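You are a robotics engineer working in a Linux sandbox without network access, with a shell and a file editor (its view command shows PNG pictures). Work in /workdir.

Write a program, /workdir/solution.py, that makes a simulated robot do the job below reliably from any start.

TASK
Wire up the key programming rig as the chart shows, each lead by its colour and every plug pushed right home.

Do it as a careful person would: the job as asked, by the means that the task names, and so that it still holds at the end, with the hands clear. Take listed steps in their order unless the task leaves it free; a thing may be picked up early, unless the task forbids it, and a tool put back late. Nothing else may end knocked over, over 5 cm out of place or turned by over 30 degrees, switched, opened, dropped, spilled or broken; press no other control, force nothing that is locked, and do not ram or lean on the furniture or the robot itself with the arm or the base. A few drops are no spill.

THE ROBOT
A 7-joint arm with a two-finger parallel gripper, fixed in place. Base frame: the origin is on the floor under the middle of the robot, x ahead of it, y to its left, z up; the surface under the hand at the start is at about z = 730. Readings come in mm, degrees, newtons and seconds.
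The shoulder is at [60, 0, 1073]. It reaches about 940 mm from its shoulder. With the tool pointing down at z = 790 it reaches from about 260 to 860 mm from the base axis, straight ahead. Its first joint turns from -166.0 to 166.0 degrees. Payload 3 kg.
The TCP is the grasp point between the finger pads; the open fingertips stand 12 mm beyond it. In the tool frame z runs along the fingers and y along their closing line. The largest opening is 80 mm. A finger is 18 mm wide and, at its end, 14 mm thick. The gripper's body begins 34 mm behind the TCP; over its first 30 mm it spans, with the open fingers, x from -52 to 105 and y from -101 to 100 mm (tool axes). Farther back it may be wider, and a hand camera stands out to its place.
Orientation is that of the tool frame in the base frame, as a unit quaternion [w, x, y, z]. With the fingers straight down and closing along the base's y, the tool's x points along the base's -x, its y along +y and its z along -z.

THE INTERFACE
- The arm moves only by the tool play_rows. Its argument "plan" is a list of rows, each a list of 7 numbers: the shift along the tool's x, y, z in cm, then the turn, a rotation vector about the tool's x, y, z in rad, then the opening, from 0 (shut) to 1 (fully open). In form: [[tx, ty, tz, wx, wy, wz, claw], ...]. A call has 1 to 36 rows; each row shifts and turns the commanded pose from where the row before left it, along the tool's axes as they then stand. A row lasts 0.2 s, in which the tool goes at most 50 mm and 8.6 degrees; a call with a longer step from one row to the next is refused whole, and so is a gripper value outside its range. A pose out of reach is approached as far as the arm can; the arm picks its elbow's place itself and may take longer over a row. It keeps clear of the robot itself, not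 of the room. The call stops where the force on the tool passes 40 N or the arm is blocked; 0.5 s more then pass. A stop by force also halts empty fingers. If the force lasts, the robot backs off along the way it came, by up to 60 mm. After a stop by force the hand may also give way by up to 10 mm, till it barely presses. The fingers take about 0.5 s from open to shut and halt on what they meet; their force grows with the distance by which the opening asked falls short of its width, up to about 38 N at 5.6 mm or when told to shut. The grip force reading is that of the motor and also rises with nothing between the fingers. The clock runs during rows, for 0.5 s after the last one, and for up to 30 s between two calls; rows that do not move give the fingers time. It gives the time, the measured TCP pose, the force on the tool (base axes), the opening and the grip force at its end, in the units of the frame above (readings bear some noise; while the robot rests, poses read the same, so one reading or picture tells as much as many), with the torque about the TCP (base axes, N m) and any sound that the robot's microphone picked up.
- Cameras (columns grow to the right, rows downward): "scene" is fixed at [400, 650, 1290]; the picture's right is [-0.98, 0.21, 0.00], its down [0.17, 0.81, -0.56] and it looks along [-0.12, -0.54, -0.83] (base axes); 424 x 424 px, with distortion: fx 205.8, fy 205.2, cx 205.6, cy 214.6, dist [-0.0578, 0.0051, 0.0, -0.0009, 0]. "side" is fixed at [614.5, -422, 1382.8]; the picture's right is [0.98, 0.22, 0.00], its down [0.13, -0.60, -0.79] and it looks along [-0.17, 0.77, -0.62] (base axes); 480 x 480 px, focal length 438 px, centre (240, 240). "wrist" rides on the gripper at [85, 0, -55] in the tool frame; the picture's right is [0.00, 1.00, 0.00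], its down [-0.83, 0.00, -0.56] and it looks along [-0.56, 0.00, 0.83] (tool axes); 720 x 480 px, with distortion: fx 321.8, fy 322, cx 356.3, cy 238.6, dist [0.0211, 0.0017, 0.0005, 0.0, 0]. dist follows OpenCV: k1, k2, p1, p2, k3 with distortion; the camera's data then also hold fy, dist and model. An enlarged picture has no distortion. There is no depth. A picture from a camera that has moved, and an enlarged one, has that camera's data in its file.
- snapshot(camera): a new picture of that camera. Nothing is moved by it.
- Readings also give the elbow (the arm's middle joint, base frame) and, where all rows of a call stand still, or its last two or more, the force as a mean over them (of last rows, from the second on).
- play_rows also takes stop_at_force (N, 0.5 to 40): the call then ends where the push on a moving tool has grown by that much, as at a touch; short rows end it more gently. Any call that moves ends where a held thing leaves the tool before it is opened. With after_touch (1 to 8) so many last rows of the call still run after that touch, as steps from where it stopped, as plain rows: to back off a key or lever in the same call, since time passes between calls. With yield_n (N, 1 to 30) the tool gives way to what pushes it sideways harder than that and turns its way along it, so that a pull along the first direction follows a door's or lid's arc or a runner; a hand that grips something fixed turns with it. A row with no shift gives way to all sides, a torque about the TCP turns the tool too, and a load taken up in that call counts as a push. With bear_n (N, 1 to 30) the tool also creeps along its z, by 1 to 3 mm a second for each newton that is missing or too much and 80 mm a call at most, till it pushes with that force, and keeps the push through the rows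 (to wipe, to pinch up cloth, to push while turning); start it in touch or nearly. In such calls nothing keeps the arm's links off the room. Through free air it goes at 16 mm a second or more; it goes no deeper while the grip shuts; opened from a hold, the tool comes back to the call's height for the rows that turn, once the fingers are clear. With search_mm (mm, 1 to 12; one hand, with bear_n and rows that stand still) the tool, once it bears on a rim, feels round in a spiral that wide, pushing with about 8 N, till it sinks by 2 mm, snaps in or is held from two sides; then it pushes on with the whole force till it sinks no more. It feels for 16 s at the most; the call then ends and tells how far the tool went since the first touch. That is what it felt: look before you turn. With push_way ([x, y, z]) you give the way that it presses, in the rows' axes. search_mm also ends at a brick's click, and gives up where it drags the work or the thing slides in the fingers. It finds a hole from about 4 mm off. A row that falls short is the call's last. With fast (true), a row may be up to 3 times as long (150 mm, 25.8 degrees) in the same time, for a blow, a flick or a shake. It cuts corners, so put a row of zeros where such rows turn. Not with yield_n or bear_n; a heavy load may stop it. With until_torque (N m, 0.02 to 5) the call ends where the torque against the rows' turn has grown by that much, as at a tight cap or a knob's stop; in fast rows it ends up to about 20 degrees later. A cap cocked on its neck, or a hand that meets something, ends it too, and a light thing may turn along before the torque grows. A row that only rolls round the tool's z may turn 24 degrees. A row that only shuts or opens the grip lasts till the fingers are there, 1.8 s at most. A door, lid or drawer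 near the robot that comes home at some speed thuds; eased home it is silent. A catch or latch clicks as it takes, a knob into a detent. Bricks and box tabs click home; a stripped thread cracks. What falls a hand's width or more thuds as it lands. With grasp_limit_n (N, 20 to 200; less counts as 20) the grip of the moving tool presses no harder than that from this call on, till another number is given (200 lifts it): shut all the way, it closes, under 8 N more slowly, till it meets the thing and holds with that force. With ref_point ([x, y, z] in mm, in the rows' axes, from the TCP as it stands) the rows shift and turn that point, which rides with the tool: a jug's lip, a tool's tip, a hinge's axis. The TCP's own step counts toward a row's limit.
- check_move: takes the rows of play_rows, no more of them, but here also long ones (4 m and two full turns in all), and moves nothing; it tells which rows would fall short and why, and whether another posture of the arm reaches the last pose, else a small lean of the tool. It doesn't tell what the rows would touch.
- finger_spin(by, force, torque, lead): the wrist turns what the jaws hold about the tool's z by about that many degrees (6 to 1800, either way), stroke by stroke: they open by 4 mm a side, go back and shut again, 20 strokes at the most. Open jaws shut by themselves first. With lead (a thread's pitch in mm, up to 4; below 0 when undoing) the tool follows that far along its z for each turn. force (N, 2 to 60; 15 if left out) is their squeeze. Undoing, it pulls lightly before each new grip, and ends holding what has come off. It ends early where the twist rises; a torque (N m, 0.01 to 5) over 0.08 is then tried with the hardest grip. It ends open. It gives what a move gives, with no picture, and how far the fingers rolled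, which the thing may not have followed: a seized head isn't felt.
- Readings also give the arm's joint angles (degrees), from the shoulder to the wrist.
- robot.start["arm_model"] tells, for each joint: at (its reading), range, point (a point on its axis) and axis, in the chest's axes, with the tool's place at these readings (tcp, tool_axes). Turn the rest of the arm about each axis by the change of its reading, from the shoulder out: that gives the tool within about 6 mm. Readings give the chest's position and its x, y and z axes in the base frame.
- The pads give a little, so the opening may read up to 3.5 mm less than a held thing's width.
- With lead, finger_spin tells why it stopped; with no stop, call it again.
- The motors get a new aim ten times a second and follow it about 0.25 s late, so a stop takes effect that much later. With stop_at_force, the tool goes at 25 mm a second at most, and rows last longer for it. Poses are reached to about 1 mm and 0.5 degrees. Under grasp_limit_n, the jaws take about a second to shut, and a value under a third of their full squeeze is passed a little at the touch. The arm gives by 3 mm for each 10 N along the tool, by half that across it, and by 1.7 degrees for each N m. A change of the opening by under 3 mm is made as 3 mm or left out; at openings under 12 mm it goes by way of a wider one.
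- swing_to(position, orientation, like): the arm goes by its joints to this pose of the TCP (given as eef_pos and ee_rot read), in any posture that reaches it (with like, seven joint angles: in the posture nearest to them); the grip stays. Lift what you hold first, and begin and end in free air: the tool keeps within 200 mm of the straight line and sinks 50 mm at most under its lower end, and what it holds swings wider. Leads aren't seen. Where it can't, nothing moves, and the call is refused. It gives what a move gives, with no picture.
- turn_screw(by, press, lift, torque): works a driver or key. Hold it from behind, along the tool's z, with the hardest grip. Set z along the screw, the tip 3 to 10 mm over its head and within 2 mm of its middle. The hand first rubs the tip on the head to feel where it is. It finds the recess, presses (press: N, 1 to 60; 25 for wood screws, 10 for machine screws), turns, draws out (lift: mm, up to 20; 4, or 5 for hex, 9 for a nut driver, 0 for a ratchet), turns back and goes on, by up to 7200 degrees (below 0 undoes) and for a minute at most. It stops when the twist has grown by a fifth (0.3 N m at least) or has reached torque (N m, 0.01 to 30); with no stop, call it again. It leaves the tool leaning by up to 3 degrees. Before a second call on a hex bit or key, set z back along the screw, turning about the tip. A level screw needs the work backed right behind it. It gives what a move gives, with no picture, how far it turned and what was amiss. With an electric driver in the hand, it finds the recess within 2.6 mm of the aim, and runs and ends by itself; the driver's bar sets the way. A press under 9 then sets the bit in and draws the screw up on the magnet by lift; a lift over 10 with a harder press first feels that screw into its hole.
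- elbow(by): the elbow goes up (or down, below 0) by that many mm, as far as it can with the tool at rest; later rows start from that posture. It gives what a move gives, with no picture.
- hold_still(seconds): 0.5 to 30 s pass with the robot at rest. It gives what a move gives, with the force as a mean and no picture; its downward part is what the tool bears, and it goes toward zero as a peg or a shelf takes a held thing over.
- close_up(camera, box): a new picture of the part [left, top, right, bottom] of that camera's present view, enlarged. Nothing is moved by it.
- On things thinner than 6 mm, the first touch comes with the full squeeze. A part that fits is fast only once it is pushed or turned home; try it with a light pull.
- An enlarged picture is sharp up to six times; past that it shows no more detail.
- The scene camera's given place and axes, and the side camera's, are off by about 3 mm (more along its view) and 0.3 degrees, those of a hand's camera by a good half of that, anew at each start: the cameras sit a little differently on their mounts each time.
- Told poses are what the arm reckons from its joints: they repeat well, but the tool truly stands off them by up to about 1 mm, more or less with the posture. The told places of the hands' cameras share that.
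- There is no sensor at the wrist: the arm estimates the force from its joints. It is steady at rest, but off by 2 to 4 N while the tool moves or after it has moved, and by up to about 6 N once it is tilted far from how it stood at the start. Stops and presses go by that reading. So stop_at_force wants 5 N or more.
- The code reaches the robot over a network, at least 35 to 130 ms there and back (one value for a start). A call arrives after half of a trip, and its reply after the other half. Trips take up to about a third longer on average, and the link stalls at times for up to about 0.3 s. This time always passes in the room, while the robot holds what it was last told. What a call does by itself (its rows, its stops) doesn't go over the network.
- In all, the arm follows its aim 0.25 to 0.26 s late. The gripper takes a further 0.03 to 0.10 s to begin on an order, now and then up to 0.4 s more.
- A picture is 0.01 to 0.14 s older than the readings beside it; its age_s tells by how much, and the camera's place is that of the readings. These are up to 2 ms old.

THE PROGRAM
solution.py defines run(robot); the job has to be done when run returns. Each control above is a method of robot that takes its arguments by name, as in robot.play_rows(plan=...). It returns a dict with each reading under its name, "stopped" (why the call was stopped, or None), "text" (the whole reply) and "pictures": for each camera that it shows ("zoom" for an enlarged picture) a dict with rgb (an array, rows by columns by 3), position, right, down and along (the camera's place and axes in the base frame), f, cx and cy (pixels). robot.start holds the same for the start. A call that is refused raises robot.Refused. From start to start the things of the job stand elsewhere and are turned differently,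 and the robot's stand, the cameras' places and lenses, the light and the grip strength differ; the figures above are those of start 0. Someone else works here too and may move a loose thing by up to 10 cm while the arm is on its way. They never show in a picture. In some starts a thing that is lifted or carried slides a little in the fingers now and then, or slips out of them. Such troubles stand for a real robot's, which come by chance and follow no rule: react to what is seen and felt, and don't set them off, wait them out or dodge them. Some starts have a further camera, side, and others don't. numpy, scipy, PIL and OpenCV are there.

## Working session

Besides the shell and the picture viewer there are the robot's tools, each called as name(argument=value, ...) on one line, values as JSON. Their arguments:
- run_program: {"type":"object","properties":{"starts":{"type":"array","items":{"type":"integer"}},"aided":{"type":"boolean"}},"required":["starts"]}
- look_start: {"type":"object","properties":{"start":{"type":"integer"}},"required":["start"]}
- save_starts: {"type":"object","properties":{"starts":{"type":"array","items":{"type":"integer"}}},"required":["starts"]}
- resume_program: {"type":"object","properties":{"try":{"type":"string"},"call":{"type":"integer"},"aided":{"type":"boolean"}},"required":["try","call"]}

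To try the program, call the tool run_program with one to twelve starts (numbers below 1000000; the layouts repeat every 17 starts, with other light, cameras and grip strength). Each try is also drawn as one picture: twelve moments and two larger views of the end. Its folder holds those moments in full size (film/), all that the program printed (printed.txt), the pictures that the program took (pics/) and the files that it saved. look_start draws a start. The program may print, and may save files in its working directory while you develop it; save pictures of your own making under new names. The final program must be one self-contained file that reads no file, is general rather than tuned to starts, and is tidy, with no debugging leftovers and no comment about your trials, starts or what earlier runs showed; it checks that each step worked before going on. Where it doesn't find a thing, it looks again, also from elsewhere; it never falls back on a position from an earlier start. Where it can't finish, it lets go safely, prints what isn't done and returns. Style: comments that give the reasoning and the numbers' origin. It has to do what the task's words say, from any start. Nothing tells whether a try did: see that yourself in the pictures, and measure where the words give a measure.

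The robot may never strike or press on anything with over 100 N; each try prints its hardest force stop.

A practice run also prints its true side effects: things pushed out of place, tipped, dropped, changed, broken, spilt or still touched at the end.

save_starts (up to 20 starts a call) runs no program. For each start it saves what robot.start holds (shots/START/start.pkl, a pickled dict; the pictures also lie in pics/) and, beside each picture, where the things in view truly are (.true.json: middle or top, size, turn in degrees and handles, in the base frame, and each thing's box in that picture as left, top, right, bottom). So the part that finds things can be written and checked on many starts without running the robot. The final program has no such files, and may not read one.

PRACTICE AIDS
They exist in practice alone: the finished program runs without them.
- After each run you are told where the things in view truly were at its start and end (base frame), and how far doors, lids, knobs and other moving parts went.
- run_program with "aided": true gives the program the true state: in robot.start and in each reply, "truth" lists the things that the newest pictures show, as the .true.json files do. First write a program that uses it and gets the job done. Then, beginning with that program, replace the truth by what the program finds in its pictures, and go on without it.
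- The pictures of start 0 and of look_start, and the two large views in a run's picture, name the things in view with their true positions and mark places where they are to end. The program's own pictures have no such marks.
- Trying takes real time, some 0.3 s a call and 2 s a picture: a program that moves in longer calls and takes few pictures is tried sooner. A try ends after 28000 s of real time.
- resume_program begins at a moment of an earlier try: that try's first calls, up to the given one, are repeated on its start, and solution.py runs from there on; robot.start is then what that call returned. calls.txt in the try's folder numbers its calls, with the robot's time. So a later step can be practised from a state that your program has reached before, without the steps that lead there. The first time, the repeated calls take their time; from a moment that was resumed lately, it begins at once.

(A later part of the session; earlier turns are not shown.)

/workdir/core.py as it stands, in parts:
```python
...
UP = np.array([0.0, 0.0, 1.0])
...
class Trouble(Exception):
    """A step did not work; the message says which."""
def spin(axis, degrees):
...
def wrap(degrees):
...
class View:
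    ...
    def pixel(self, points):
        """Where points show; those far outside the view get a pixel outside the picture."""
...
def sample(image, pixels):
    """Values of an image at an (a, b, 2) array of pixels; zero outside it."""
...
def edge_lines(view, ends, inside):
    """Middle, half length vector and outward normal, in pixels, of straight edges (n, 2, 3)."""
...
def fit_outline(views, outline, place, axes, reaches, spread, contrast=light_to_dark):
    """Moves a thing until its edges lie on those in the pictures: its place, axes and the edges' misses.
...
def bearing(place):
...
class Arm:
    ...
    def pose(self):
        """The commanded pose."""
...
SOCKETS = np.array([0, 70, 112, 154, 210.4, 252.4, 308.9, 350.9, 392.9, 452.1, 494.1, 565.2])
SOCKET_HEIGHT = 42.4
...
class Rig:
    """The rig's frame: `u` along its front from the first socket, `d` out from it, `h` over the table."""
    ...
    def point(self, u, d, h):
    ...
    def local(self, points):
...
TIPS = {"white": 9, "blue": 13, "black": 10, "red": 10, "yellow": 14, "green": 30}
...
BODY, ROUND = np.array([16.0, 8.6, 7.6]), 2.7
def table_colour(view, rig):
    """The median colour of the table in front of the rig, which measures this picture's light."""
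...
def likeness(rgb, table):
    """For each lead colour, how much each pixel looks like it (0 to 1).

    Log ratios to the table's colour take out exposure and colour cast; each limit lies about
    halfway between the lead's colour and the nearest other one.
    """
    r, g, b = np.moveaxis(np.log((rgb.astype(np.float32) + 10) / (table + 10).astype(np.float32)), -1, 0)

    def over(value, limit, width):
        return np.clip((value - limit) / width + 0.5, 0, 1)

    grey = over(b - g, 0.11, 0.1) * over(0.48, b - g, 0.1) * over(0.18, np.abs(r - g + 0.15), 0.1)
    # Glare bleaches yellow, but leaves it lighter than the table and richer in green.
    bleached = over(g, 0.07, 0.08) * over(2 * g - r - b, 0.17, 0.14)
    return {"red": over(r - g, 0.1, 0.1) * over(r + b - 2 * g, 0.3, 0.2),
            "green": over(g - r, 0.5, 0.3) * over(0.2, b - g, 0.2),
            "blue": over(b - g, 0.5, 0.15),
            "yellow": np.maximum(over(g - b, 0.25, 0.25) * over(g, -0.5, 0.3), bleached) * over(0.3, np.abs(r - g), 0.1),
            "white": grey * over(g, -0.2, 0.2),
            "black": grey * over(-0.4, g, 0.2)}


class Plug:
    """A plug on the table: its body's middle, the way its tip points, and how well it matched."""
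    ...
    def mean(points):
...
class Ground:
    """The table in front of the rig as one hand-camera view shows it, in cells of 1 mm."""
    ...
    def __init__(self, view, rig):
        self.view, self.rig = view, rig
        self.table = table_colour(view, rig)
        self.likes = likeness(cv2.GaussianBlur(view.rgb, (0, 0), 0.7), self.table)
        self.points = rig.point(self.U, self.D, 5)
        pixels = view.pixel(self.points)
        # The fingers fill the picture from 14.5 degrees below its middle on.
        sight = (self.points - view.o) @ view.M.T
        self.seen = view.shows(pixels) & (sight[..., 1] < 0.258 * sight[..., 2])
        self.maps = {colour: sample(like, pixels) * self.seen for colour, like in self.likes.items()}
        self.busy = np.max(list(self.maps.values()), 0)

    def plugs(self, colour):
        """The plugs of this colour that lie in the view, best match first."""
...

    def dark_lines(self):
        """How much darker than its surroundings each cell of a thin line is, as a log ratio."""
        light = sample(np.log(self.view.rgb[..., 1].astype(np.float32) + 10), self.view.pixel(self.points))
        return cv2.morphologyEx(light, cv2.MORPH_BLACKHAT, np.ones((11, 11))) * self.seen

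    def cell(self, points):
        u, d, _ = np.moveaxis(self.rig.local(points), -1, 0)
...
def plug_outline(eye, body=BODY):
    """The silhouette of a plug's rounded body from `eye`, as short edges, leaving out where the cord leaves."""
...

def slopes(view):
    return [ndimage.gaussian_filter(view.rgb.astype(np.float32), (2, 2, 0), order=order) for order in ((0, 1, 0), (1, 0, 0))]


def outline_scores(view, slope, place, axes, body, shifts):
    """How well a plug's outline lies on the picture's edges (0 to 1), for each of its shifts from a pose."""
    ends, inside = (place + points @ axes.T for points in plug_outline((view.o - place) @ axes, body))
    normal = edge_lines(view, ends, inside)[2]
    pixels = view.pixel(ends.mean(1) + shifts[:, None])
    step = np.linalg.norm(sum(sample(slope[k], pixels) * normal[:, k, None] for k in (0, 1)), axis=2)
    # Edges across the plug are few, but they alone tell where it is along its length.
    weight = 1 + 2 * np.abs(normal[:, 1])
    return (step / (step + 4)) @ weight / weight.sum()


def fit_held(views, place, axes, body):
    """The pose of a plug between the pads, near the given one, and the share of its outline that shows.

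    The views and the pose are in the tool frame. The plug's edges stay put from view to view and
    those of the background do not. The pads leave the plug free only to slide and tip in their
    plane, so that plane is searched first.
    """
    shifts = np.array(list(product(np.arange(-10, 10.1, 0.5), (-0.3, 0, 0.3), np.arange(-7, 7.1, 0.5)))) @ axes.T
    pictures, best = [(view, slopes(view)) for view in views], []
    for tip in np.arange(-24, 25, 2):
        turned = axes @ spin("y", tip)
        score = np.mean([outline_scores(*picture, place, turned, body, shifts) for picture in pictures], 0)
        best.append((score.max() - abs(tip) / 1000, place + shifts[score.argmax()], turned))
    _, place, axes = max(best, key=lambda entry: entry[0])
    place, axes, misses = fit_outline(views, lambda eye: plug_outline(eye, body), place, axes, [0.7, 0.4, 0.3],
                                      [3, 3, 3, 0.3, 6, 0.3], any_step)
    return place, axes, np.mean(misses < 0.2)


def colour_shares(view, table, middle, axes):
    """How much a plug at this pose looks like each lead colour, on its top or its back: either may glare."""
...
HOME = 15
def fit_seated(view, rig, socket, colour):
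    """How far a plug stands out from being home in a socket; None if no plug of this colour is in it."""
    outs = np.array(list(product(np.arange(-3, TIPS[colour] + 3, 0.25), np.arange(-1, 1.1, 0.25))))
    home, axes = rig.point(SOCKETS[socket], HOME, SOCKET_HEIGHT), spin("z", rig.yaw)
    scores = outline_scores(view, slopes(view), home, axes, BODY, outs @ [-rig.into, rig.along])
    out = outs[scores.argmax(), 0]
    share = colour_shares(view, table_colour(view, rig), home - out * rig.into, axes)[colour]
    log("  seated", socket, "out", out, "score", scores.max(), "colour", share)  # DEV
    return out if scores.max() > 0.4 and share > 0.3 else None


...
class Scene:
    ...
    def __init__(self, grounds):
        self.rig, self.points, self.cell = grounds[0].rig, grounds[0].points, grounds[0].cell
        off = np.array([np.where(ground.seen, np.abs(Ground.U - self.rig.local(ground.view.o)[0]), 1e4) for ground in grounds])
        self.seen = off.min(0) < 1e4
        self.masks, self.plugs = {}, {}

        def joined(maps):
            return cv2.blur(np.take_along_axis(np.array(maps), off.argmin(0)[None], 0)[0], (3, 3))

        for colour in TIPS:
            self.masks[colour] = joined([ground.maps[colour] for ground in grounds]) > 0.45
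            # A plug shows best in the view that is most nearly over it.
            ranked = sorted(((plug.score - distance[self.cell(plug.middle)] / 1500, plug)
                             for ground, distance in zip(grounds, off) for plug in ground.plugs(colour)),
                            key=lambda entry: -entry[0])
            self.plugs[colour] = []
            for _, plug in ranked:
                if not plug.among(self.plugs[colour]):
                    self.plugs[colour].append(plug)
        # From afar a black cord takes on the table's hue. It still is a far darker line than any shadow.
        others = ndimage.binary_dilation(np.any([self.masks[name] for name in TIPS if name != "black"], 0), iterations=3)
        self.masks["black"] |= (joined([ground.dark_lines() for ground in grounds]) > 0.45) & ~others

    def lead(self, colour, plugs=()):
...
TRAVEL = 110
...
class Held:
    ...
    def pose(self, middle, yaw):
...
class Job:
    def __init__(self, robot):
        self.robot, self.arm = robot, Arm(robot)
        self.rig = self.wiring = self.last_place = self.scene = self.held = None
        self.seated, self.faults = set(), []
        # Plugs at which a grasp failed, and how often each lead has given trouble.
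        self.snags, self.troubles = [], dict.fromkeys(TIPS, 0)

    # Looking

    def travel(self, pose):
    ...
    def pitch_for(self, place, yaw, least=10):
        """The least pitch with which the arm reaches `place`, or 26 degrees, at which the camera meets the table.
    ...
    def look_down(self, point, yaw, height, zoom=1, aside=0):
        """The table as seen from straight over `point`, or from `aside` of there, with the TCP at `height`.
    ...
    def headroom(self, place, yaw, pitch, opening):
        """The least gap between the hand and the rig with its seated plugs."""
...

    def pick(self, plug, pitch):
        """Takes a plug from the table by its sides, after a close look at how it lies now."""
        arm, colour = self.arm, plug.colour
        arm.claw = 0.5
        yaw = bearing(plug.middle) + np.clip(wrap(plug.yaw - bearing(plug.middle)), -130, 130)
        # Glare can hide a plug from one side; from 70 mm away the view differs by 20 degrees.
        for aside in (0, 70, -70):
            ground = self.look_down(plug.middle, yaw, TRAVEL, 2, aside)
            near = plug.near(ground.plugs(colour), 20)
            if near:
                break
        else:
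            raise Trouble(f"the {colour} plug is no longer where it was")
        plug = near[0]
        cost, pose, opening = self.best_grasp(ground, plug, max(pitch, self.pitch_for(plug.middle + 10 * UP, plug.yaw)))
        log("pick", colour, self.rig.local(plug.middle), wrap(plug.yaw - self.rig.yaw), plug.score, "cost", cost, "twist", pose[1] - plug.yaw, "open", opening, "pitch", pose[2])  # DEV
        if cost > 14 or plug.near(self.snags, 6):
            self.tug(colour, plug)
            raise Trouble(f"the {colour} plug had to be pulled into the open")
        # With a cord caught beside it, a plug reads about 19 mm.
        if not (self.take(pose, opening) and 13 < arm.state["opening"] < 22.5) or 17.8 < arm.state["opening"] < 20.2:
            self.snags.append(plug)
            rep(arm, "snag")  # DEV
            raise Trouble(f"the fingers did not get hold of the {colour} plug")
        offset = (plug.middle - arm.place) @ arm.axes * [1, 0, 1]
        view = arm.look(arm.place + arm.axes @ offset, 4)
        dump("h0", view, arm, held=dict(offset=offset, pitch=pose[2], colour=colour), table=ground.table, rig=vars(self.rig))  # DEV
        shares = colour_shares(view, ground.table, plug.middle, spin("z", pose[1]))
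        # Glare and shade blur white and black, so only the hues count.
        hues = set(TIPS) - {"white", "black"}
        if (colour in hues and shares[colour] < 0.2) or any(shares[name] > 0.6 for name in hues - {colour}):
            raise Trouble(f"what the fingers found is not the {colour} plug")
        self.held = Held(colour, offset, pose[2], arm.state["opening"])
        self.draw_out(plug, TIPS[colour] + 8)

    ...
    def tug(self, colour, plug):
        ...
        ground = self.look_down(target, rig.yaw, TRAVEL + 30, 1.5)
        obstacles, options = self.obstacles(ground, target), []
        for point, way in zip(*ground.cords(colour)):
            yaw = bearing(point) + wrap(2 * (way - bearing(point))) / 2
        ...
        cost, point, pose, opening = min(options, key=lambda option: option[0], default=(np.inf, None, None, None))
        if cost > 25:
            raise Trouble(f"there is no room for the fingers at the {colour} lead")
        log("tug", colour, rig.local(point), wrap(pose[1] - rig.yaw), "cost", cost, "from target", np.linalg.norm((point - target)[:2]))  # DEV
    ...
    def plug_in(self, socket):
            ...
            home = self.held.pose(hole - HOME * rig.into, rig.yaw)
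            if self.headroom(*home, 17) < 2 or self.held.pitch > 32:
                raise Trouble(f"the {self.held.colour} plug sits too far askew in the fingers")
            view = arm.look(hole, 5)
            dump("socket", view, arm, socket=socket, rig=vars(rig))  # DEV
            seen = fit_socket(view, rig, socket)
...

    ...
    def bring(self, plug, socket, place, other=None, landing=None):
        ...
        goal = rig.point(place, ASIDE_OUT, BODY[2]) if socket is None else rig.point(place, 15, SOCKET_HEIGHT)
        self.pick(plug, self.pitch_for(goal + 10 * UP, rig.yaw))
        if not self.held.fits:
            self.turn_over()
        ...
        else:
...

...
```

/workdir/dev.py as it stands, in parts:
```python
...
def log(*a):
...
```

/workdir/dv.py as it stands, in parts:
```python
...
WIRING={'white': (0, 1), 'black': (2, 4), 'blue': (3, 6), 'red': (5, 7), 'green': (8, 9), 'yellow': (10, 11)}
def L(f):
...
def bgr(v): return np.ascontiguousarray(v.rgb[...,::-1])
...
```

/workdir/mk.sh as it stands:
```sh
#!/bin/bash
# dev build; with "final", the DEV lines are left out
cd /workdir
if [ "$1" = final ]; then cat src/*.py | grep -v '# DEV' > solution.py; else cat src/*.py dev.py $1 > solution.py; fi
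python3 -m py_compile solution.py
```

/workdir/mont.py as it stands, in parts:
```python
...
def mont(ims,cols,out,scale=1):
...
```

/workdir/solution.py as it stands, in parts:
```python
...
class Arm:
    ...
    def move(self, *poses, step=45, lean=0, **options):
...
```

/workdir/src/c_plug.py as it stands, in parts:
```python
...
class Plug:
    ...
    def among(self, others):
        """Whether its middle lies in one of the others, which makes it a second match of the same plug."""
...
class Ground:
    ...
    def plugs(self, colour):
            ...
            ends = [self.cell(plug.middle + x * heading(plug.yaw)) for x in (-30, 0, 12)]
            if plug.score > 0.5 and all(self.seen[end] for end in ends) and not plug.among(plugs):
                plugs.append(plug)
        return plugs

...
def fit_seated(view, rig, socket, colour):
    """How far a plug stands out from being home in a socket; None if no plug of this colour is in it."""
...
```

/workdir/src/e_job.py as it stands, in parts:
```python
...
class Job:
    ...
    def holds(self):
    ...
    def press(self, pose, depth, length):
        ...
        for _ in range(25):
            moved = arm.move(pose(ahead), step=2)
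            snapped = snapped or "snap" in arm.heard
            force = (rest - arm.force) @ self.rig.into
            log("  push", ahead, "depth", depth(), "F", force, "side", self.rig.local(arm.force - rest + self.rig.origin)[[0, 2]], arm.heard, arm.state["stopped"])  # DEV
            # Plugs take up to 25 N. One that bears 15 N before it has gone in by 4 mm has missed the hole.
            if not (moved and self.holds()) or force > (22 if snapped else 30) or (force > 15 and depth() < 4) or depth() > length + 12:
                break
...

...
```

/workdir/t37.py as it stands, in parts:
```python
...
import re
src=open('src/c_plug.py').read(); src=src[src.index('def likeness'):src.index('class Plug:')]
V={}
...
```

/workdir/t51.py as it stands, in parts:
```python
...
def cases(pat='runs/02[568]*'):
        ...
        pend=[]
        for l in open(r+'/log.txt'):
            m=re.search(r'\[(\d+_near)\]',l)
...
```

```bash
cd /workdir && cp core.py core_old.py && python3 - <<'E'
def edit(p,*pairs):
    s=open(p).read()
    for a,b in pairs:
        assert s.count(a)==1,(a,s.count(a)); s=s.replace(a,b)
    open(p,'w').write(s)
edit('src/c_plug.py',
('''    grey = over(b - g, 0.11, 0.1) * over(0.48, b - g, 0.1) * over(0.18, np.abs(r - g + 0.15), 0.1)
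''','''    grey = over(b - g, 0.11, 0.1) * over(0.48, b - g, 0.1) * over(0.33, g - r, 0.1)
'''),
('''            "white": grey * over(g, -0.2, 0.2),
            "black": grey * over(-0.4, g, 0.2)}''','''            "white": grey * over(0.03, r - g, 0.1) * over(g, -0.2, 0.2),
            # Beside a table whose red is overexposed, black looks reddish.
            "black": grey * over(0.13, r - g, 0.1) * over(-0.4, g, 0.2)}'''),
('''        self.busy = np.max(list(self.maps.values()), 0)
''','''        # A black cord takes on the table's hue. It still is a far darker line than any shadow (a log ratio of 0.5).
        light = sample(np.log(view.rgb[..., 1].astype(np.float32) + 10), pixels)
        lines = cv2.morphologyEx(light, cv2.MORPH_BLACKHAT, np.ones((11, 11))) * self.seen
        others = np.max([cv2.blur(self.maps[name], (3, 3)) for name in TIPS if name != "black"], 0) > 0.45
        self.maps["black"] = np.maximum(self.maps["black"], np.minimum(lines, 1) * ~ndimage.binary_dilation(others, iterations=3))
        self.busy = np.max(list(self.maps.values()), 0)
'''),
('''    def dark_lines(self):
        """How much darker than its surroundings each cell of a thin line is, as a log ratio."""
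        light = sample(np.log(self.view.rgb[..., 1].astype(np.float32) + 10), self.view.pixel(self.points))
        return cv2.morphologyEx(light, cv2.MORPH_BLACKHAT, np.ones((11, 11))) * self.seen

''',''),
('''def slopes(view):
    return [ndimage.gaussian_filter(view.rgb.astype(np.float32), (2, 2, 0), order=order) for order in ((0, 1, 0), (1, 0, 0))]


def outline_scores(view, slope, place, axes, body, shifts):
    """How well a plug's outline lies on the picture's edges (0 to 1), for each of its shifts from a pose."""
    ends, inside = (place + points @ axes.T for points in plug_outline((view.o - place) @ axes, body))
    normal = edge_lines(view, ends, inside)[2]
    pixels = view.pixel(ends.mean(1) + shifts[:, None])
    step = np.linalg.norm(sum(sample(slope[k], pixels) * normal[:, k, None] for k in (0, 1)), axis=2)
    # Edges across the plug are few, but they alone tell where it is along its length.
    weight = 1 + 2 * np.abs(normal[:, 1])
    return (step / (step + 4)) @ weight / weight.sum()
''','''def search_outline(views, place, axes, shifts, axis="z", turns=(0,), body=BODY):
    """Where a plug's outline lies best on the pictures' edges: (score from 0 to 1, shift, turn).

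    The shifts from the given pose are all those that three lists of steps along the plug's axes
    make up; the turns are in degrees about its `axis`.
    """
    shifts = np.array(list(product(*shifts))) @ axes.T
    scores = np.zeros((len(turns), len(shifts)))
    for view in views:
        slope = [ndimage.gaussian_filter(view.rgb.astype(np.float32), (2, 2, 0), order=order) for order in ((0, 1, 0), (1, 0, 0))]
        for score, turn in zip(scores, turns):
            turned = axes @ spin(axis, turn)
            ends, inside = (place + points @ turned.T for points in plug_outline((view.o - place) @ turned, body))
            normal = edge_lines(view, ends, inside)[2]
            pixels = view.pixel(ends.mean(1) + shifts[:, None])
            step = np.linalg.norm(sum(sample(slope[k], pixels) * normal[:, k, None] for k in (0, 1)), axis=2)
            # Edges across the plug are few, but they alone tell where it is along its length.
            weight = 1 + 2 * np.abs(normal[:, 1])
            score += ((step / (step + 4)) @ weight / weight.sum() - abs(turn) / 1000) / len(views)
    turn, shift = np.unravel_index(scores.argmax(), scores.shape)
    return scores.max(), shifts[shift], turns[turn]


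def fit_lying(views, plug):
    """A plug within 5 mm and 12 degrees of where it was seen, by its outline alone; None if there is none."""
    steps = np.arange(-5, 5.1, 0.5)
    score, shift, turn = search_outline(views, plug.middle, spin("z", plug.yaw), (steps, steps, [0]), "z", range(-12, 13, 2))
    log("  by outline", score, shift, turn)  # DEV
    return Plug(plug.colour, plug.middle + shift, plug.yaw + turn, score) if score > 0.6 else None
'''),
('''    shifts = np.array(list(product(np.arange(-10, 10.1, 0.5), (-0.3, 0, 0.3), np.arange(-7, 7.1, 0.5)))) @ axes.T
    pictures, best = [(view, slopes(view)) for view in views], []
    for tip in np.arange(-24, 25, 2):
        turned = axes @ spin("y", tip)
        score = np.mean([outline_scores(*picture, place, turned, body, shifts) for picture in pictures], 0)
        best.append((score.max() - abs(tip) / 1000, place + shifts[score.argmax()], turned))
    _, place, axes = max(best, key=lambda entry: entry[0])
    place, axes, misses = fit_outline(views, lambda eye: plug_outline(eye, body), place, axes, [0.7, 0.4, 0.3],
                                      [3, 3, 3, 0.3, 6, 0.3], any_step)
''','''    steps = np.arange(-10, 10.1, 0.5), (-0.3, 0, 0.3), np.arange(-7, 7.1, 0.5)
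    _, shift, tip = search_outline(views, place, axes, steps, "y", range(-24, 25, 2), body)
    place, axes, misses = fit_outline(views, lambda eye: plug_outline(eye, body), place + shift, axes @ spin("y", tip),
                                      [0.7, 0.4, 0.3], [3, 3, 3, 0.3, 6, 0.3], any_step)
'''),
('''    outs = np.array(list(product(np.arange(-3, TIPS[colour] + 3, 0.25), np.arange(-1, 1.1, 0.25))))
    home, axes = rig.point(SOCKETS[socket], HOME, SOCKET_HEIGHT), spin("z", rig.yaw)
    scores = outline_scores(view, slopes(view), home, axes, BODY, outs @ [-rig.into, rig.along])
    out = outs[scores.argmax(), 0]
    share = colour_shares(view, table_colour(view, rig), home - out * rig.into, axes)[colour]
    log("  seated", socket, "out", out, "score", scores.max(), "colour", share)  # DEV
    return out if scores.max() > 0.4 and share > 0.3 else None
''','''    home, axes = rig.point(SOCKETS[socket], HOME, SOCKET_HEIGHT), spin("z", rig.yaw)
    score, shift, _ = search_outline([view], home, axes, (np.arange(-TIPS[colour] - 3, 3.1, 0.25), np.arange(-1, 1.1, 0.25), [0]))
    share = colour_shares(view, table_colour(view, rig), home + shift, axes)[colour]
    log("  seated", socket, "out", -shift @ rig.into, "score", score, "colour", share)  # DEV
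    return -shift @ rig.into if score > 0.4 and share > 0.3 else None
'''))
edit('src/d_plan.py',
('''
        def joined(maps):
            return cv2.blur(np.take_along_axis(np.array(maps), off.argmin(0)[None], 0)[0], (3, 3))

        for colour in TIPS:
            self.masks[colour] = joined([ground.maps[colour] for ground in grounds]) > 0.45
''','''        for colour in TIPS:
            self.masks[colour] = cv2.blur(np.choose(off.argmin(0), [ground.maps[colour] for ground in grounds]), (3, 3)) > 0.45
'''),
('''        # From afar a black cord takes on the table's hue. It still is a far darker line than any shadow.
        others = ndimage.binary_dilation(np.any([self.masks[name] for name in TIPS if name != "black"], 0), iterations=3)
        self.masks["black"] |= (joined([ground.dark_lines() for ground in grounds]) > 0.45) & ~others
''',''))
edit('src/e_job.py',
('''    def pick(self, plug, pitch):
        """Takes a plug from the table by its sides, after a close look at how it lies now."""
        arm, colour = self.arm, plug.colour
        arm.claw = 0.5
        yaw = bearing(plug.middle) + np.clip(wrap(plug.yaw - bearing(plug.middle)), -130, 130)
        # Glare can hide a plug from one side; from 70 mm away the view differs by 20 degrees.
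        for aside in (0, 70, -70):
            ground = self.look_down(plug.middle, yaw, TRAVEL, 2, aside)
            near = plug.near(ground.plugs(colour), 20)
            if near:
                break
        else:
            raise Trouble(f"the {colour} plug is no longer where it was")
        plug = near[0]
''','''    def look_closely(self, plug):
        """A close view of a plug, and the plug as it lies now."""
        self.arm.claw = 0.5
        yaw, grounds = bearing(plug.middle) + np.clip(wrap(plug.yaw - bearing(plug.middle)), -130, 130), []
        # Glare can wash out a plug's colour; from 70 mm aside the view differs by 20 degrees.
        for aside in (0, 70, -70):
            grounds.append(self.look_down(plug.middle, yaw, TRAVEL, 2, aside))
            near = plug.near(grounds[-1].plugs(plug.colour), 20)
            if near:
                return grounds[-1], near[0]
        outlined = fit_lying([ground.view for ground in grounds], plug)
        if outlined is None:
            raise Trouble(f"the {plug.colour} plug is no longer where it was")
        return grounds[0], outlined

    def pick(self, plug, pitch):
        """Takes a plug from the table by its sides."""
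        arm, colour = self.arm, plug.colour
        ground, plug = self.look_closely(plug)
'''),
('''        if cost > 14 or plug.near(self.snags, 6):
''','''        # The more trouble a lead has given, the tighter a grasp is worth trying.
        if cost > 14 + 3 * max(0, self.troubles[colour] - 2) or plug.near(self.snags, 6):
'''),
('''        # Glare and shade blur white and black, so only the hues count.
        hues = set(TIPS) - {"white", "black"}
''','''        # Glare and shade blur white, yellow and black, so only the other colours count.
        hues = {"red", "green", "blue"}
'''),
('''        if cost > 25:
''','''        if cost > 25 + 2 * self.troubles[colour]:
'''),
('''        self.snags, self.troubles = [], dict.fromkeys(TIPS, 0)
''','''        self.snags, self.troubles = [], dict.fromkeys(TIPS, 0)
        # For each lead, the least pitch of the hand that keeps the camera's mount and the gripper's body off the cases.
        self.pitches = dict.fromkeys(TIPS, 10)
'''),
('''            if self.headroom(*home, 17) < 2 or self.held.pitch > 32:
''','''            if self.headroom(*home, 17) < 2 or self.held.pitch > 32:
                # A stiff cord can hold a plug's tip 12 degrees off the table; the next grasp makes up for that.
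                self.pitches[self.held.colour] = 22 if self.held.pitch < 10 else 10
'''),
('''        self.pick(plug, self.pitch_for(goal + 10 * UP, rig.yaw))
''','''        self.pick(plug, self.pitch_for(goal + 10 * UP, rig.yaw, self.pitches[plug.colour]))
'''),
('''        # For each lead, the least pitch of the hand that keeps the camera's mount and the gripper's body off the cases.
''','''        # The least pitch at which each lead's plugs are taken; 10 degrees keep the gripper's body off the cases.
'''))
E
cat > t54.py <<'E'
# old against new on saved views
from t51 import *
import core_old as O, random
O.log=lambda *a:None
random.seed(1)
fs=sorted(glob.glob('runs/02[568]*/*_over.pkl')); fs=random.sample(fs,60)+random.sample([f for f in fs if 'start35' in f or 'start40' in f],12)
ns=[c for c in cases()]; ns=random.sample(ns,50)+[c for c in ns if c[1]=='black' and 'start35' in c[0]]
for f in fs+[c[0] for c in ns]:
    d=L(f); rig=Rig(d['rig']['origin'],d['rig']['yaw']); a,b=O.Ground(d['view'],rig),Ground(d['view'],rig)
    pa,pb=([ (np.round(rig.local(p.middle)[:2]).tolist(),round(float(p.score),2)) for p in g.plugs('black')] for g in (a,b))
    if len(pa)!=len(pb) or any(min(np.hypot(*np.subtract(x[0],y[0])) for y in pb)>1.5 for x in pa): print(f[5:],pa,pb)
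    if 'near' in f and abs((b.busy>.5).sum()-(a.busy>.5).sum())>250: print(f[5:],'busy',(a.busy>.5).sum(),(b.busy>.5).sum())
E
time python3 t54.py
```

```text
028_start41/119_over.pkl [([166.0, 6.0], 0.51)] [([167.0, 8.0], 0.52)]
025_start11/026_over.pkl [([149.0, 117.0], 0.99), ([102.0, 138.0], 0.98)] [([149.0, 117.0], 0.99), ([100.0, 138.0], 0.96)]
025_start8/002_over.pkl [([111.0, 74.0], 0.89), ([163.0, 60.0], 0.87), ([108.0, 10.0], 0.51)] [([111.0, 74.0], 0.89), ([161.0, 56.0], 0.86), ([108.0, 10.0], 0.51)]
025_start12/003_over.pkl [([105.0, 72.0], 0.97), ([154.0, 51.0], 0.93), ([107.0, 11.0], 0.58)] [([105.0, 72.0], 0.97), ([154.0, 51.0], 0.93), ([107.0, 11.0], 0.58), ([476.0, -5.0], 0.51)]
028_start40/052_over.pkl [([137.0, 116.0], 0.94), ([121.0, 11.0], 0.63)] [([137.0, 116.0], 0.93), ([124.0, 11.0], 0.64)]
028_start35/165_over.pkl [([73.0, 109.0], 0.66), ([114.0, 11.0], 0.61)] [([76.0, 114.0], 0.68), ([114.0, 11.0], 0.61)]
028_start35/140_near.pkl [] [([74.0, 113.0], 0.94)]
028_start35/140_near.pkl busy 1945 2696
025_start9/076_near.pkl busy 5614 5957
025_start2/051_near.pkl [([165.0, 84.0], 0.61)] [([164.0, 79.0], 0.6)]
028_start28/027_near.pkl [([3.0, 7.0], 0.52)] [([2.0, 5.0], 0.5)]
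026_start27/013_near.pkl [] [([237.0, 11.0], 0.53)]
028_start35/069_near.pkl [] [([124.0, 120.0], 1.0), ([99.0, 117.0], 1.0)]
028_start35/069_near.pkl busy 2484 3462
028_start35/070_near.pkl busy 1695 2243
028_start35/086_near.pkl [] [([75.0, 112.0], 0.91)]
028_start35/086_near.pkl busy 1699 2401
028_start35/087_near.pkl [] [([77.0, 110.0], 0.83)]
028_start35/087_near.pkl busy 1758 2469
028_start35/126_near.pkl [] [([75.0, 112.0], 0.59)]
028_start35/126_near.pkl busy 2306 2909
028_start35/127_near.pkl [] [([77.0, 111.0], 0.84)]
028_start35/127_near.pkl busy 2459 2856
028_start35/128_near.pkl [([72.0, 113.0], 0.69)] [([74.0, 114.0], 0.92)]
028_start35/138_near.pkl [] [([75.0, 112.0], 0.9)]
028_start35/138_near.pkl busy 2196 2874
028_start35/139_near.pkl [] [([76.0, 111.0], 0.83)]
028_start35/139_near.pkl busy 2361 2731
028_start35/140_near.pkl [] [([74.0, 113.0], 0.94)]
028_start35/140_near.pkl busy 1945 2696
028_start35/144_near.pkl [] [([75.0, 112.0], 0.91)]
028_start35/144_near.pkl busy 2150 2783
028_start35/145_near.pkl [] [([76.0, 110.0], 0.84)]
028_start35/145_near.pkl busy 2535 2897
028_start35/161_near.pkl [] [([75.0, 113.0], 0.91)]
028_start35/161_near.pkl busy 1986 2680
028_start35/162_near.pkl [] [([76.0, 111.0], 0.84)]
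028_start35/162_near.pkl busy 2986 3723
028_start35/163_near.pkl [([72.0, 114.0], 0.72)] [([74.0, 113.0], 0.92)]
real	0m46.885s
user	0m47.854s
sys	0m1.596s
```

```bash
cd /workdir && python3 - <<'E'
p='src/c_plug.py'; s=open(p).read()
a='''            if plug.score > 0.5 and all(self.seen[end] for end in ends) and not plug.among(plugs):
'''
b='''            # The foot of a case can pass for a poor match.
            least = 0.5 if self.rig.local(plug.middle)[1] > 25 else 0.7
            if plug.score > least and all(self.seen[end] for end in ends) and not plug.among(plugs):
'''
assert a in s; open(p,'w').write(s.replace(a,b))
E
cat > t55.py <<'E'
from dv import *
import re
ims=[]
for r in sorted(glob.glob(sys.argv[1])):
    for l in open(r+'/log.txt'):
        m=re.search(r'\[(\d+_end)\]',l)
        if m: f=m[1]
        m=re.match(r'\s+seated (\d+) out (\S+) score (\S+) colour (\S+)',l)
        if m and not -1.5<float(m[2])<1.7:
            k=int(m[1]); d=L(f'{r}/{f}.pkl'); v=d['view']; rig=Rig(d['rig']['origin'],d['rig']['yaw'])
            col=[c for c in WIRING if k in WIRING[c]][0]; out=fit_seated(v,rig,k,col)
            print(r[5:],f,l.strip(),'now',out)
            im=bgr(v); c=v.pixel(rig.point(SOCKETS[k],18,SOCKET_HEIGHT)).astype(int)
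            for o,colr in ((0,(0,255,0)),(out or 0,(255,0,255))):
                h=rig.point(SOCKETS[k],HOME+o,SOCKET_HEIGHT); A=spin('z',rig.yaw); e,_=plug_outline((v.o-h)@A)
                for p in v.pixel(h+e.mean(1)@A.T)[::2]: cv2.circle(im,tuple(np.round(p).astype(int)),1,colr,-1)
            im=cv2.getRectSubPix(im,(200,260),(float(c[0]),float(c[1]))); im=cv2.resize(im,None,fx=1.3,fy=1.3)
            cv2.putText(im,f'{r[9:]} s{k} {m[2]}',(2,14),0,.5,(0,255,255),1); ims.append(im)
mont(ims,6,'v/a.png',1)
E
python3 t55.py 'runs/02[68]*'
```

```text
026_start13 112_end seated 9 out -3.0 score 0.65 colour 1.0 now -3.0
026_start14 112_end seated 9 out -3.0 score 0.62 colour 1.0 now -3.0
026_start16 112_end seated 9 out -3.0 score 0.63 colour 1.0 now -3.0000000000000004
026_start17 126_end seated 10 out 3.0 score 0.86 colour 1.0 now 3.0
026_start20 169_end seated 8 out 9.75 score 0.75 colour 1.0 now 9.749999999999998
026_start20 169_end seated 9 out -3.0 score 0.66 colour 1.0 now -2.9999999999999996
026_start20 170_end seated 10 out 2.25 score 0.84 colour 1.0 now 2.2499999999999996
026_start20 170_end seated 11 out 2.0 score 0.79 colour 1.0 now 1.9999999999999998
026_start20 175_end seated 9 out 2.0 score 0.66 colour 1.0 now 1.9999999999999996
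026_start20 176_end seated 10 out 2.0 score 0.83 colour 1.0 now 1.9999999999999998
026_start20 176_end seated 11 out 1.75 score 0.72 colour 1.0 now 1.7499999999999996
026_start23 121_end seated 9 out -2.75 score 0.64 colour 1.0 now -2.7500000000000004
```

View /workdir/v/a.png

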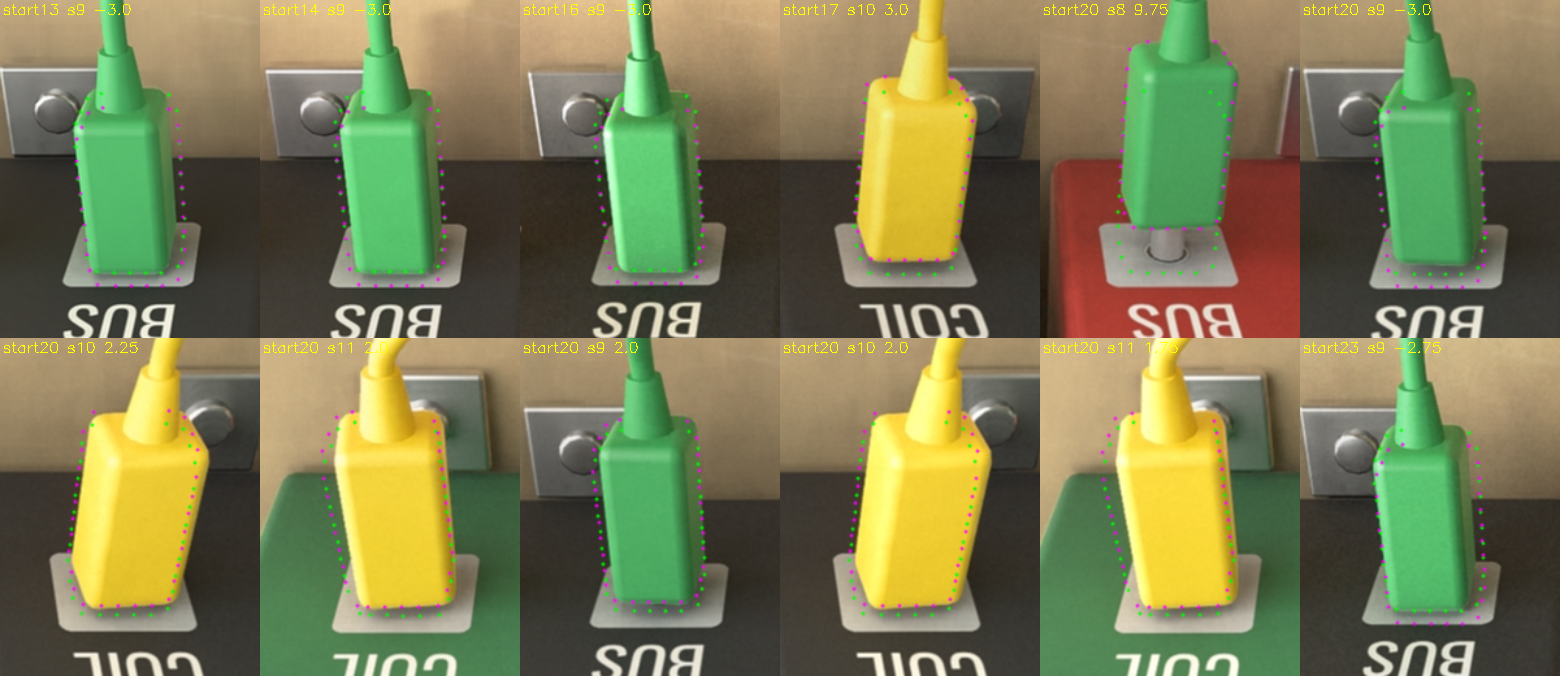

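```bash
cd /workdir && python3 - <<'E'
p='src/c_plug.py'; s=open(p).read()
a='''    score, shift, _ = search_outline([view], home, axes, (np.arange(-TIPS[colour] - 3, 3.1, 0.25), np.arange(-1, 1.1, 0.25), [0]))
'''
b='''    steps = np.arange(-TIPS[colour] - 3, 1.6, 0.25), np.arange(-1.5, 1.6, 0.25), [0]
    # A plug with a round tip may sit on its side.
    score, shift, _ = search_outline([view], home, axes, steps, "x", range(-45, 91, 45))
'''
assert a in s; open(p,'w').write(s.replace(a,b))
E
cat > t56.py <<'E'
from dv import *
import re
for r in sorted(glob.glob(sys.argv[1])):
    o=[]
    for f in sorted(glob.glob(r+'/*_end.pkl'))[-6:]:
        d=L(f); rig=Rig(d['rig']['origin'],d['rig']['yaw'])
        for k in d['group']:
            col=[c for c in WIRING if k in WIRING[c]][0]; x=fit_seated(d['view'],rig,k,col); o.append(np.nan if x is None else x)
    print(r[5:],np.round(o,2))
E
python3 t56.py 'runs/02[68]*'; grep -h " seated [0-9]" runs/028_start20/log.txt | awk '{printf "%s ",$4}'; echo; grep -A12 "^socket 11" runs/028_start20/log.txt | grep push;  ls runs/028_start20 | grep -v pkl
```

```text
026_start13 [ 0.25  0.5  -0.25 -0.25  0.5   0.25  0.75  0.75  0.75 -0.    1.    1.  ]
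026_start14 [-0.25 -0.   -0.5  -0.25  0.25  0.5   0.5   0.5   0.25 -0.25  0.5   0.5 ]
026_start15 [0.5  0.5  0.25 0.5  0.25 0.25 0.5  0.5  0.25 0.25 0.   0.  ]
026_start16 [ 0.5   0.5   0.5   0.5   0.25  0.25  0.5   0.5   0.25 -0.25  0.25  0.25]
026_start17 [0.5  0.5  0.5  0.75 0.25 0.25 0.5  0.5  0.5  0.5  0.5  0.75]
026_start20 [-0.5  -0.75 -0.5  -0.5   0.   -0.25  0.    0.    0.5   2.    2.    1.75]
026_start23 [0.5  0.25 0.   0.25 0.25 0.   0.75 0.75 1.   0.5  1.5  1.25]
026_start24 [ 0.75  0.75  0.25  0.75  0.5   0.5   0.25  0.5  -0.25  0.    0.    0.25]
026_start27 [ 0.75  0.75  0.    0.25  0.25  0.25  0.   -0.    0.   -0.5   0.25  0.25]
026_start9 [-0.25 -0.25  0.    0.    0.25 -0.    0.5   0.5   1.    0.75  1.    1.  ]
028_start20 [-0.5  -0.5  -0.5  -0.5  -0.25 -0.25  0.    0.    0.5   0.25  0.75  1.5 ]
028_start28 [ 0.75  0.75 -0.5   0.    0.75  0.5   0.25  0.5   0.5   0.75  1.25  1.  ]
028_start30 [ 1.    1.   -0.5  -0.    0.5   0.25  0.    0.   -0.25 -0.25 -0.5  -0.5 ]
028_start34 [-0.5  -0.75 -1.   -0.75 -0.   -0.    0.5   1.5   0.75  0.5   1.25  1.25]
028_start35 [ 0.    0.    5.75 -0.25  0.    0.    0.    0.    0.25  0.25  0.5   0.5 ]
028_start37 [-0.5  -0.5  -0.5  -0.   -0.25 -0.25  0.    0.    0.25  0.75  0.5  -0.  ]
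028_start40 [-0.5  -0.75 -0.   -0.25  0.25  0.25  0.5   0.5   0.75  0.75  1.    0.75]
028_start41 [ 1.    1.25  0.25  1.    1.25  1.5   0.75  0.5   0.75  0.75  0.25 -0.  ]
028_start44 [ 0.    0.25 -0.25  0.   -0.25 -0.25  0.    0.    0.    0.    0.    0.  ]
028_start54 [0.75 0.75 0.5  0.75 0.25 0.25 0.5  0.5  0.25 0.5  0.75 1.  ]
-0.25 -0.5 -0.5 -0.5 -0.25 -0.25 0.0 0.0 0.5 0.25 0.75 1.5 
  push 5.6 depth 4.43 F 4.74 side [-3.9  0.4]  None
  push 12.6 depth 9.0 F 10.67 side [-4.5  1.9]  None
  push 17.96 depth 10.93 F 22.98 side [-7.7  3.8]  None
  push 19.91 depth 13.12 F 22.13 side [-7.   3.9] heard: snap None
calls.txt
film
film.png
log.txt
pics
printed.txt
solution.py
```

```bash
cd /workdir && python3 - <<'E'
import glob,re,numpy as np
W={'white': (0, 1), 'black': (2, 4), 'blue': (3, 6), 'red': (5, 7), 'green': (8, 9), 'yellow': (10, 11)}
T={"white": 9, "blue": 13, "black": 10, "red": 10, "yellow": 14, "green": 30}
rows=[]
for f in sorted(glob.glob('/workdir/runs/02[68]*/log.txt')):
    cur=None
    for l in open(f):
        m=re.match(r'socket (\d+)',l)
        if m: k=int(m[1]); cur=[]; rows.append((f[14:-8],k,cur))
        m=re.match(r'\s+push (\S+) depth (\S+) F (\S+)',l)
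        if m and cur is not None: cur.append((float(m[2]),float(m[3]),'snap' in l))
        if l.startswith(('pick','plan','  seated')): cur=None
last=[];more=[]
for r,k,c in rows:
    if not any(x[2] for x in c): print('no snap',r,k,c); continue
    t=T[[n for n in W if k in W[n]][0]]; i=[x[2] for x in c].index(True)
    if i==len(c)-1: last.append((r,k,round(c[-1][0]-t,1),c[-1][1]))
    else: more.append((c[i][0]-t,c[-1][0]-t,c[-1][0]-c[i][0],c[-1][1]))
print(len(more),np.percentile(more,[0,5,50,95,100],axis=0).round(2)); print(last)
E
```

```text
no snap 028_start30 6 [(4.81, 0.99, False), (4.84, 20.72, False), (5.7, 24.68, False), (6.2, 25.88, False), (6.8, 28.43, False), (7.84, 27.37, False), (8.32, 29.56, False), (9.1, 29.42, False), (9.52, 29.63, False), (10.92, 30.97, False)]
no snap 028_start54 11 [(1.15, 14.79, False), (1.3, 27.6, False)]
212 [[-1.110e+00  1.300e-01 -9.000e-02  2.206e+01]
 [-2.400e-01  4.400e-01 -2.000e-02  2.343e+01]
 [ 1.570e+00  1.910e+00  1.400e-01  2.704e+01]
 [ 2.940e+00  3.230e+00  1.450e+00  2.984e+01]
 [ 3.950e+00  4.090e+00  1.750e+00  3.168e+01]]
[('026_start14', 8, 1.7, 23.55), ('026_start14', 9, 1.4, 24.61), ('026_start14', 5, 1.9, 22.35), ('026_start15', 1, 1.3, 23.97), ('026_start15', 3, 1.4, 23.97), ('026_start15', 6, 1.4, 24.12), ('026_start15', 10, 1.5, 23.84), ('026_start16', 3, 2.3, 22.13), ('026_start17', 1, 0.5, 22.27), ('026_start20', 9, 1.5, 22.27), ('026_start20', 7, 2.0, 23.76), ('026_start23', 1, 1.2, 22.98), ('026_start24', 10, 2.4, 22.42), ('026_start27', 0, 0.8, 22.91), ('026_start9', 1, 1.3, 24.75), ('026_start9', 11, 0.5, 22.68), ('028_start20', 10, 1.5, 22.7), ('028_start20', 11, -0.9, 22.13), ('028_start20', 5, 1.7, 22.56), ('028_start28', 1, 2.1, 23.05), ('028_start28', 0, 2.2, 23.83), ('028_start34', 7, 0.6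, 22.98), ('028_start34', 1, 2.4, 22.49), ('028_start37', 3, 1.2, 23.76), ('028_start37', 1, 1.5, 22.91), ('028_start54', 0, -0.1, 23.61), ('028_start54', 7, -0.1, 22.58)]
```

```bash
cd /workdir && python3 - <<'E'
p='src/e_job.py'; s=open(p).read()
def R(a,b):
    global s
    assert s.count(a)==1,(a,s.count(a)); s=s.replace(a,b)
R('''            moved = arm.move(pose(ahead), step=2)
            snapped = snapped or "snap" in arm.heard
''','''            # Plugs take up to 25 N. The snap comes up to 2 mm before the end, so one more step follows it.
            enough = 22 if snapped else 30
            moved = arm.move(pose(ahead), step=2)
            snapped = snapped or "snap" in arm.heard
''')
R('''            # Plugs take up to 25 N. One that bears 15 N before it has gone in by 4 mm has missed the hole.
            if not (moved and self.holds()) or force > (22 if snapped else 30) or''','''            # A plug that bears 15 N before it has gone in by 4 mm has missed the hole.
            if not (moved and self.holds()) or force > enough or''')
open(p,'w').write(s)
E
./mk.sh; python3 -m pyflakes solution.py 2>&1 | head
```

```text
python3.13: No module named pyflakes
```

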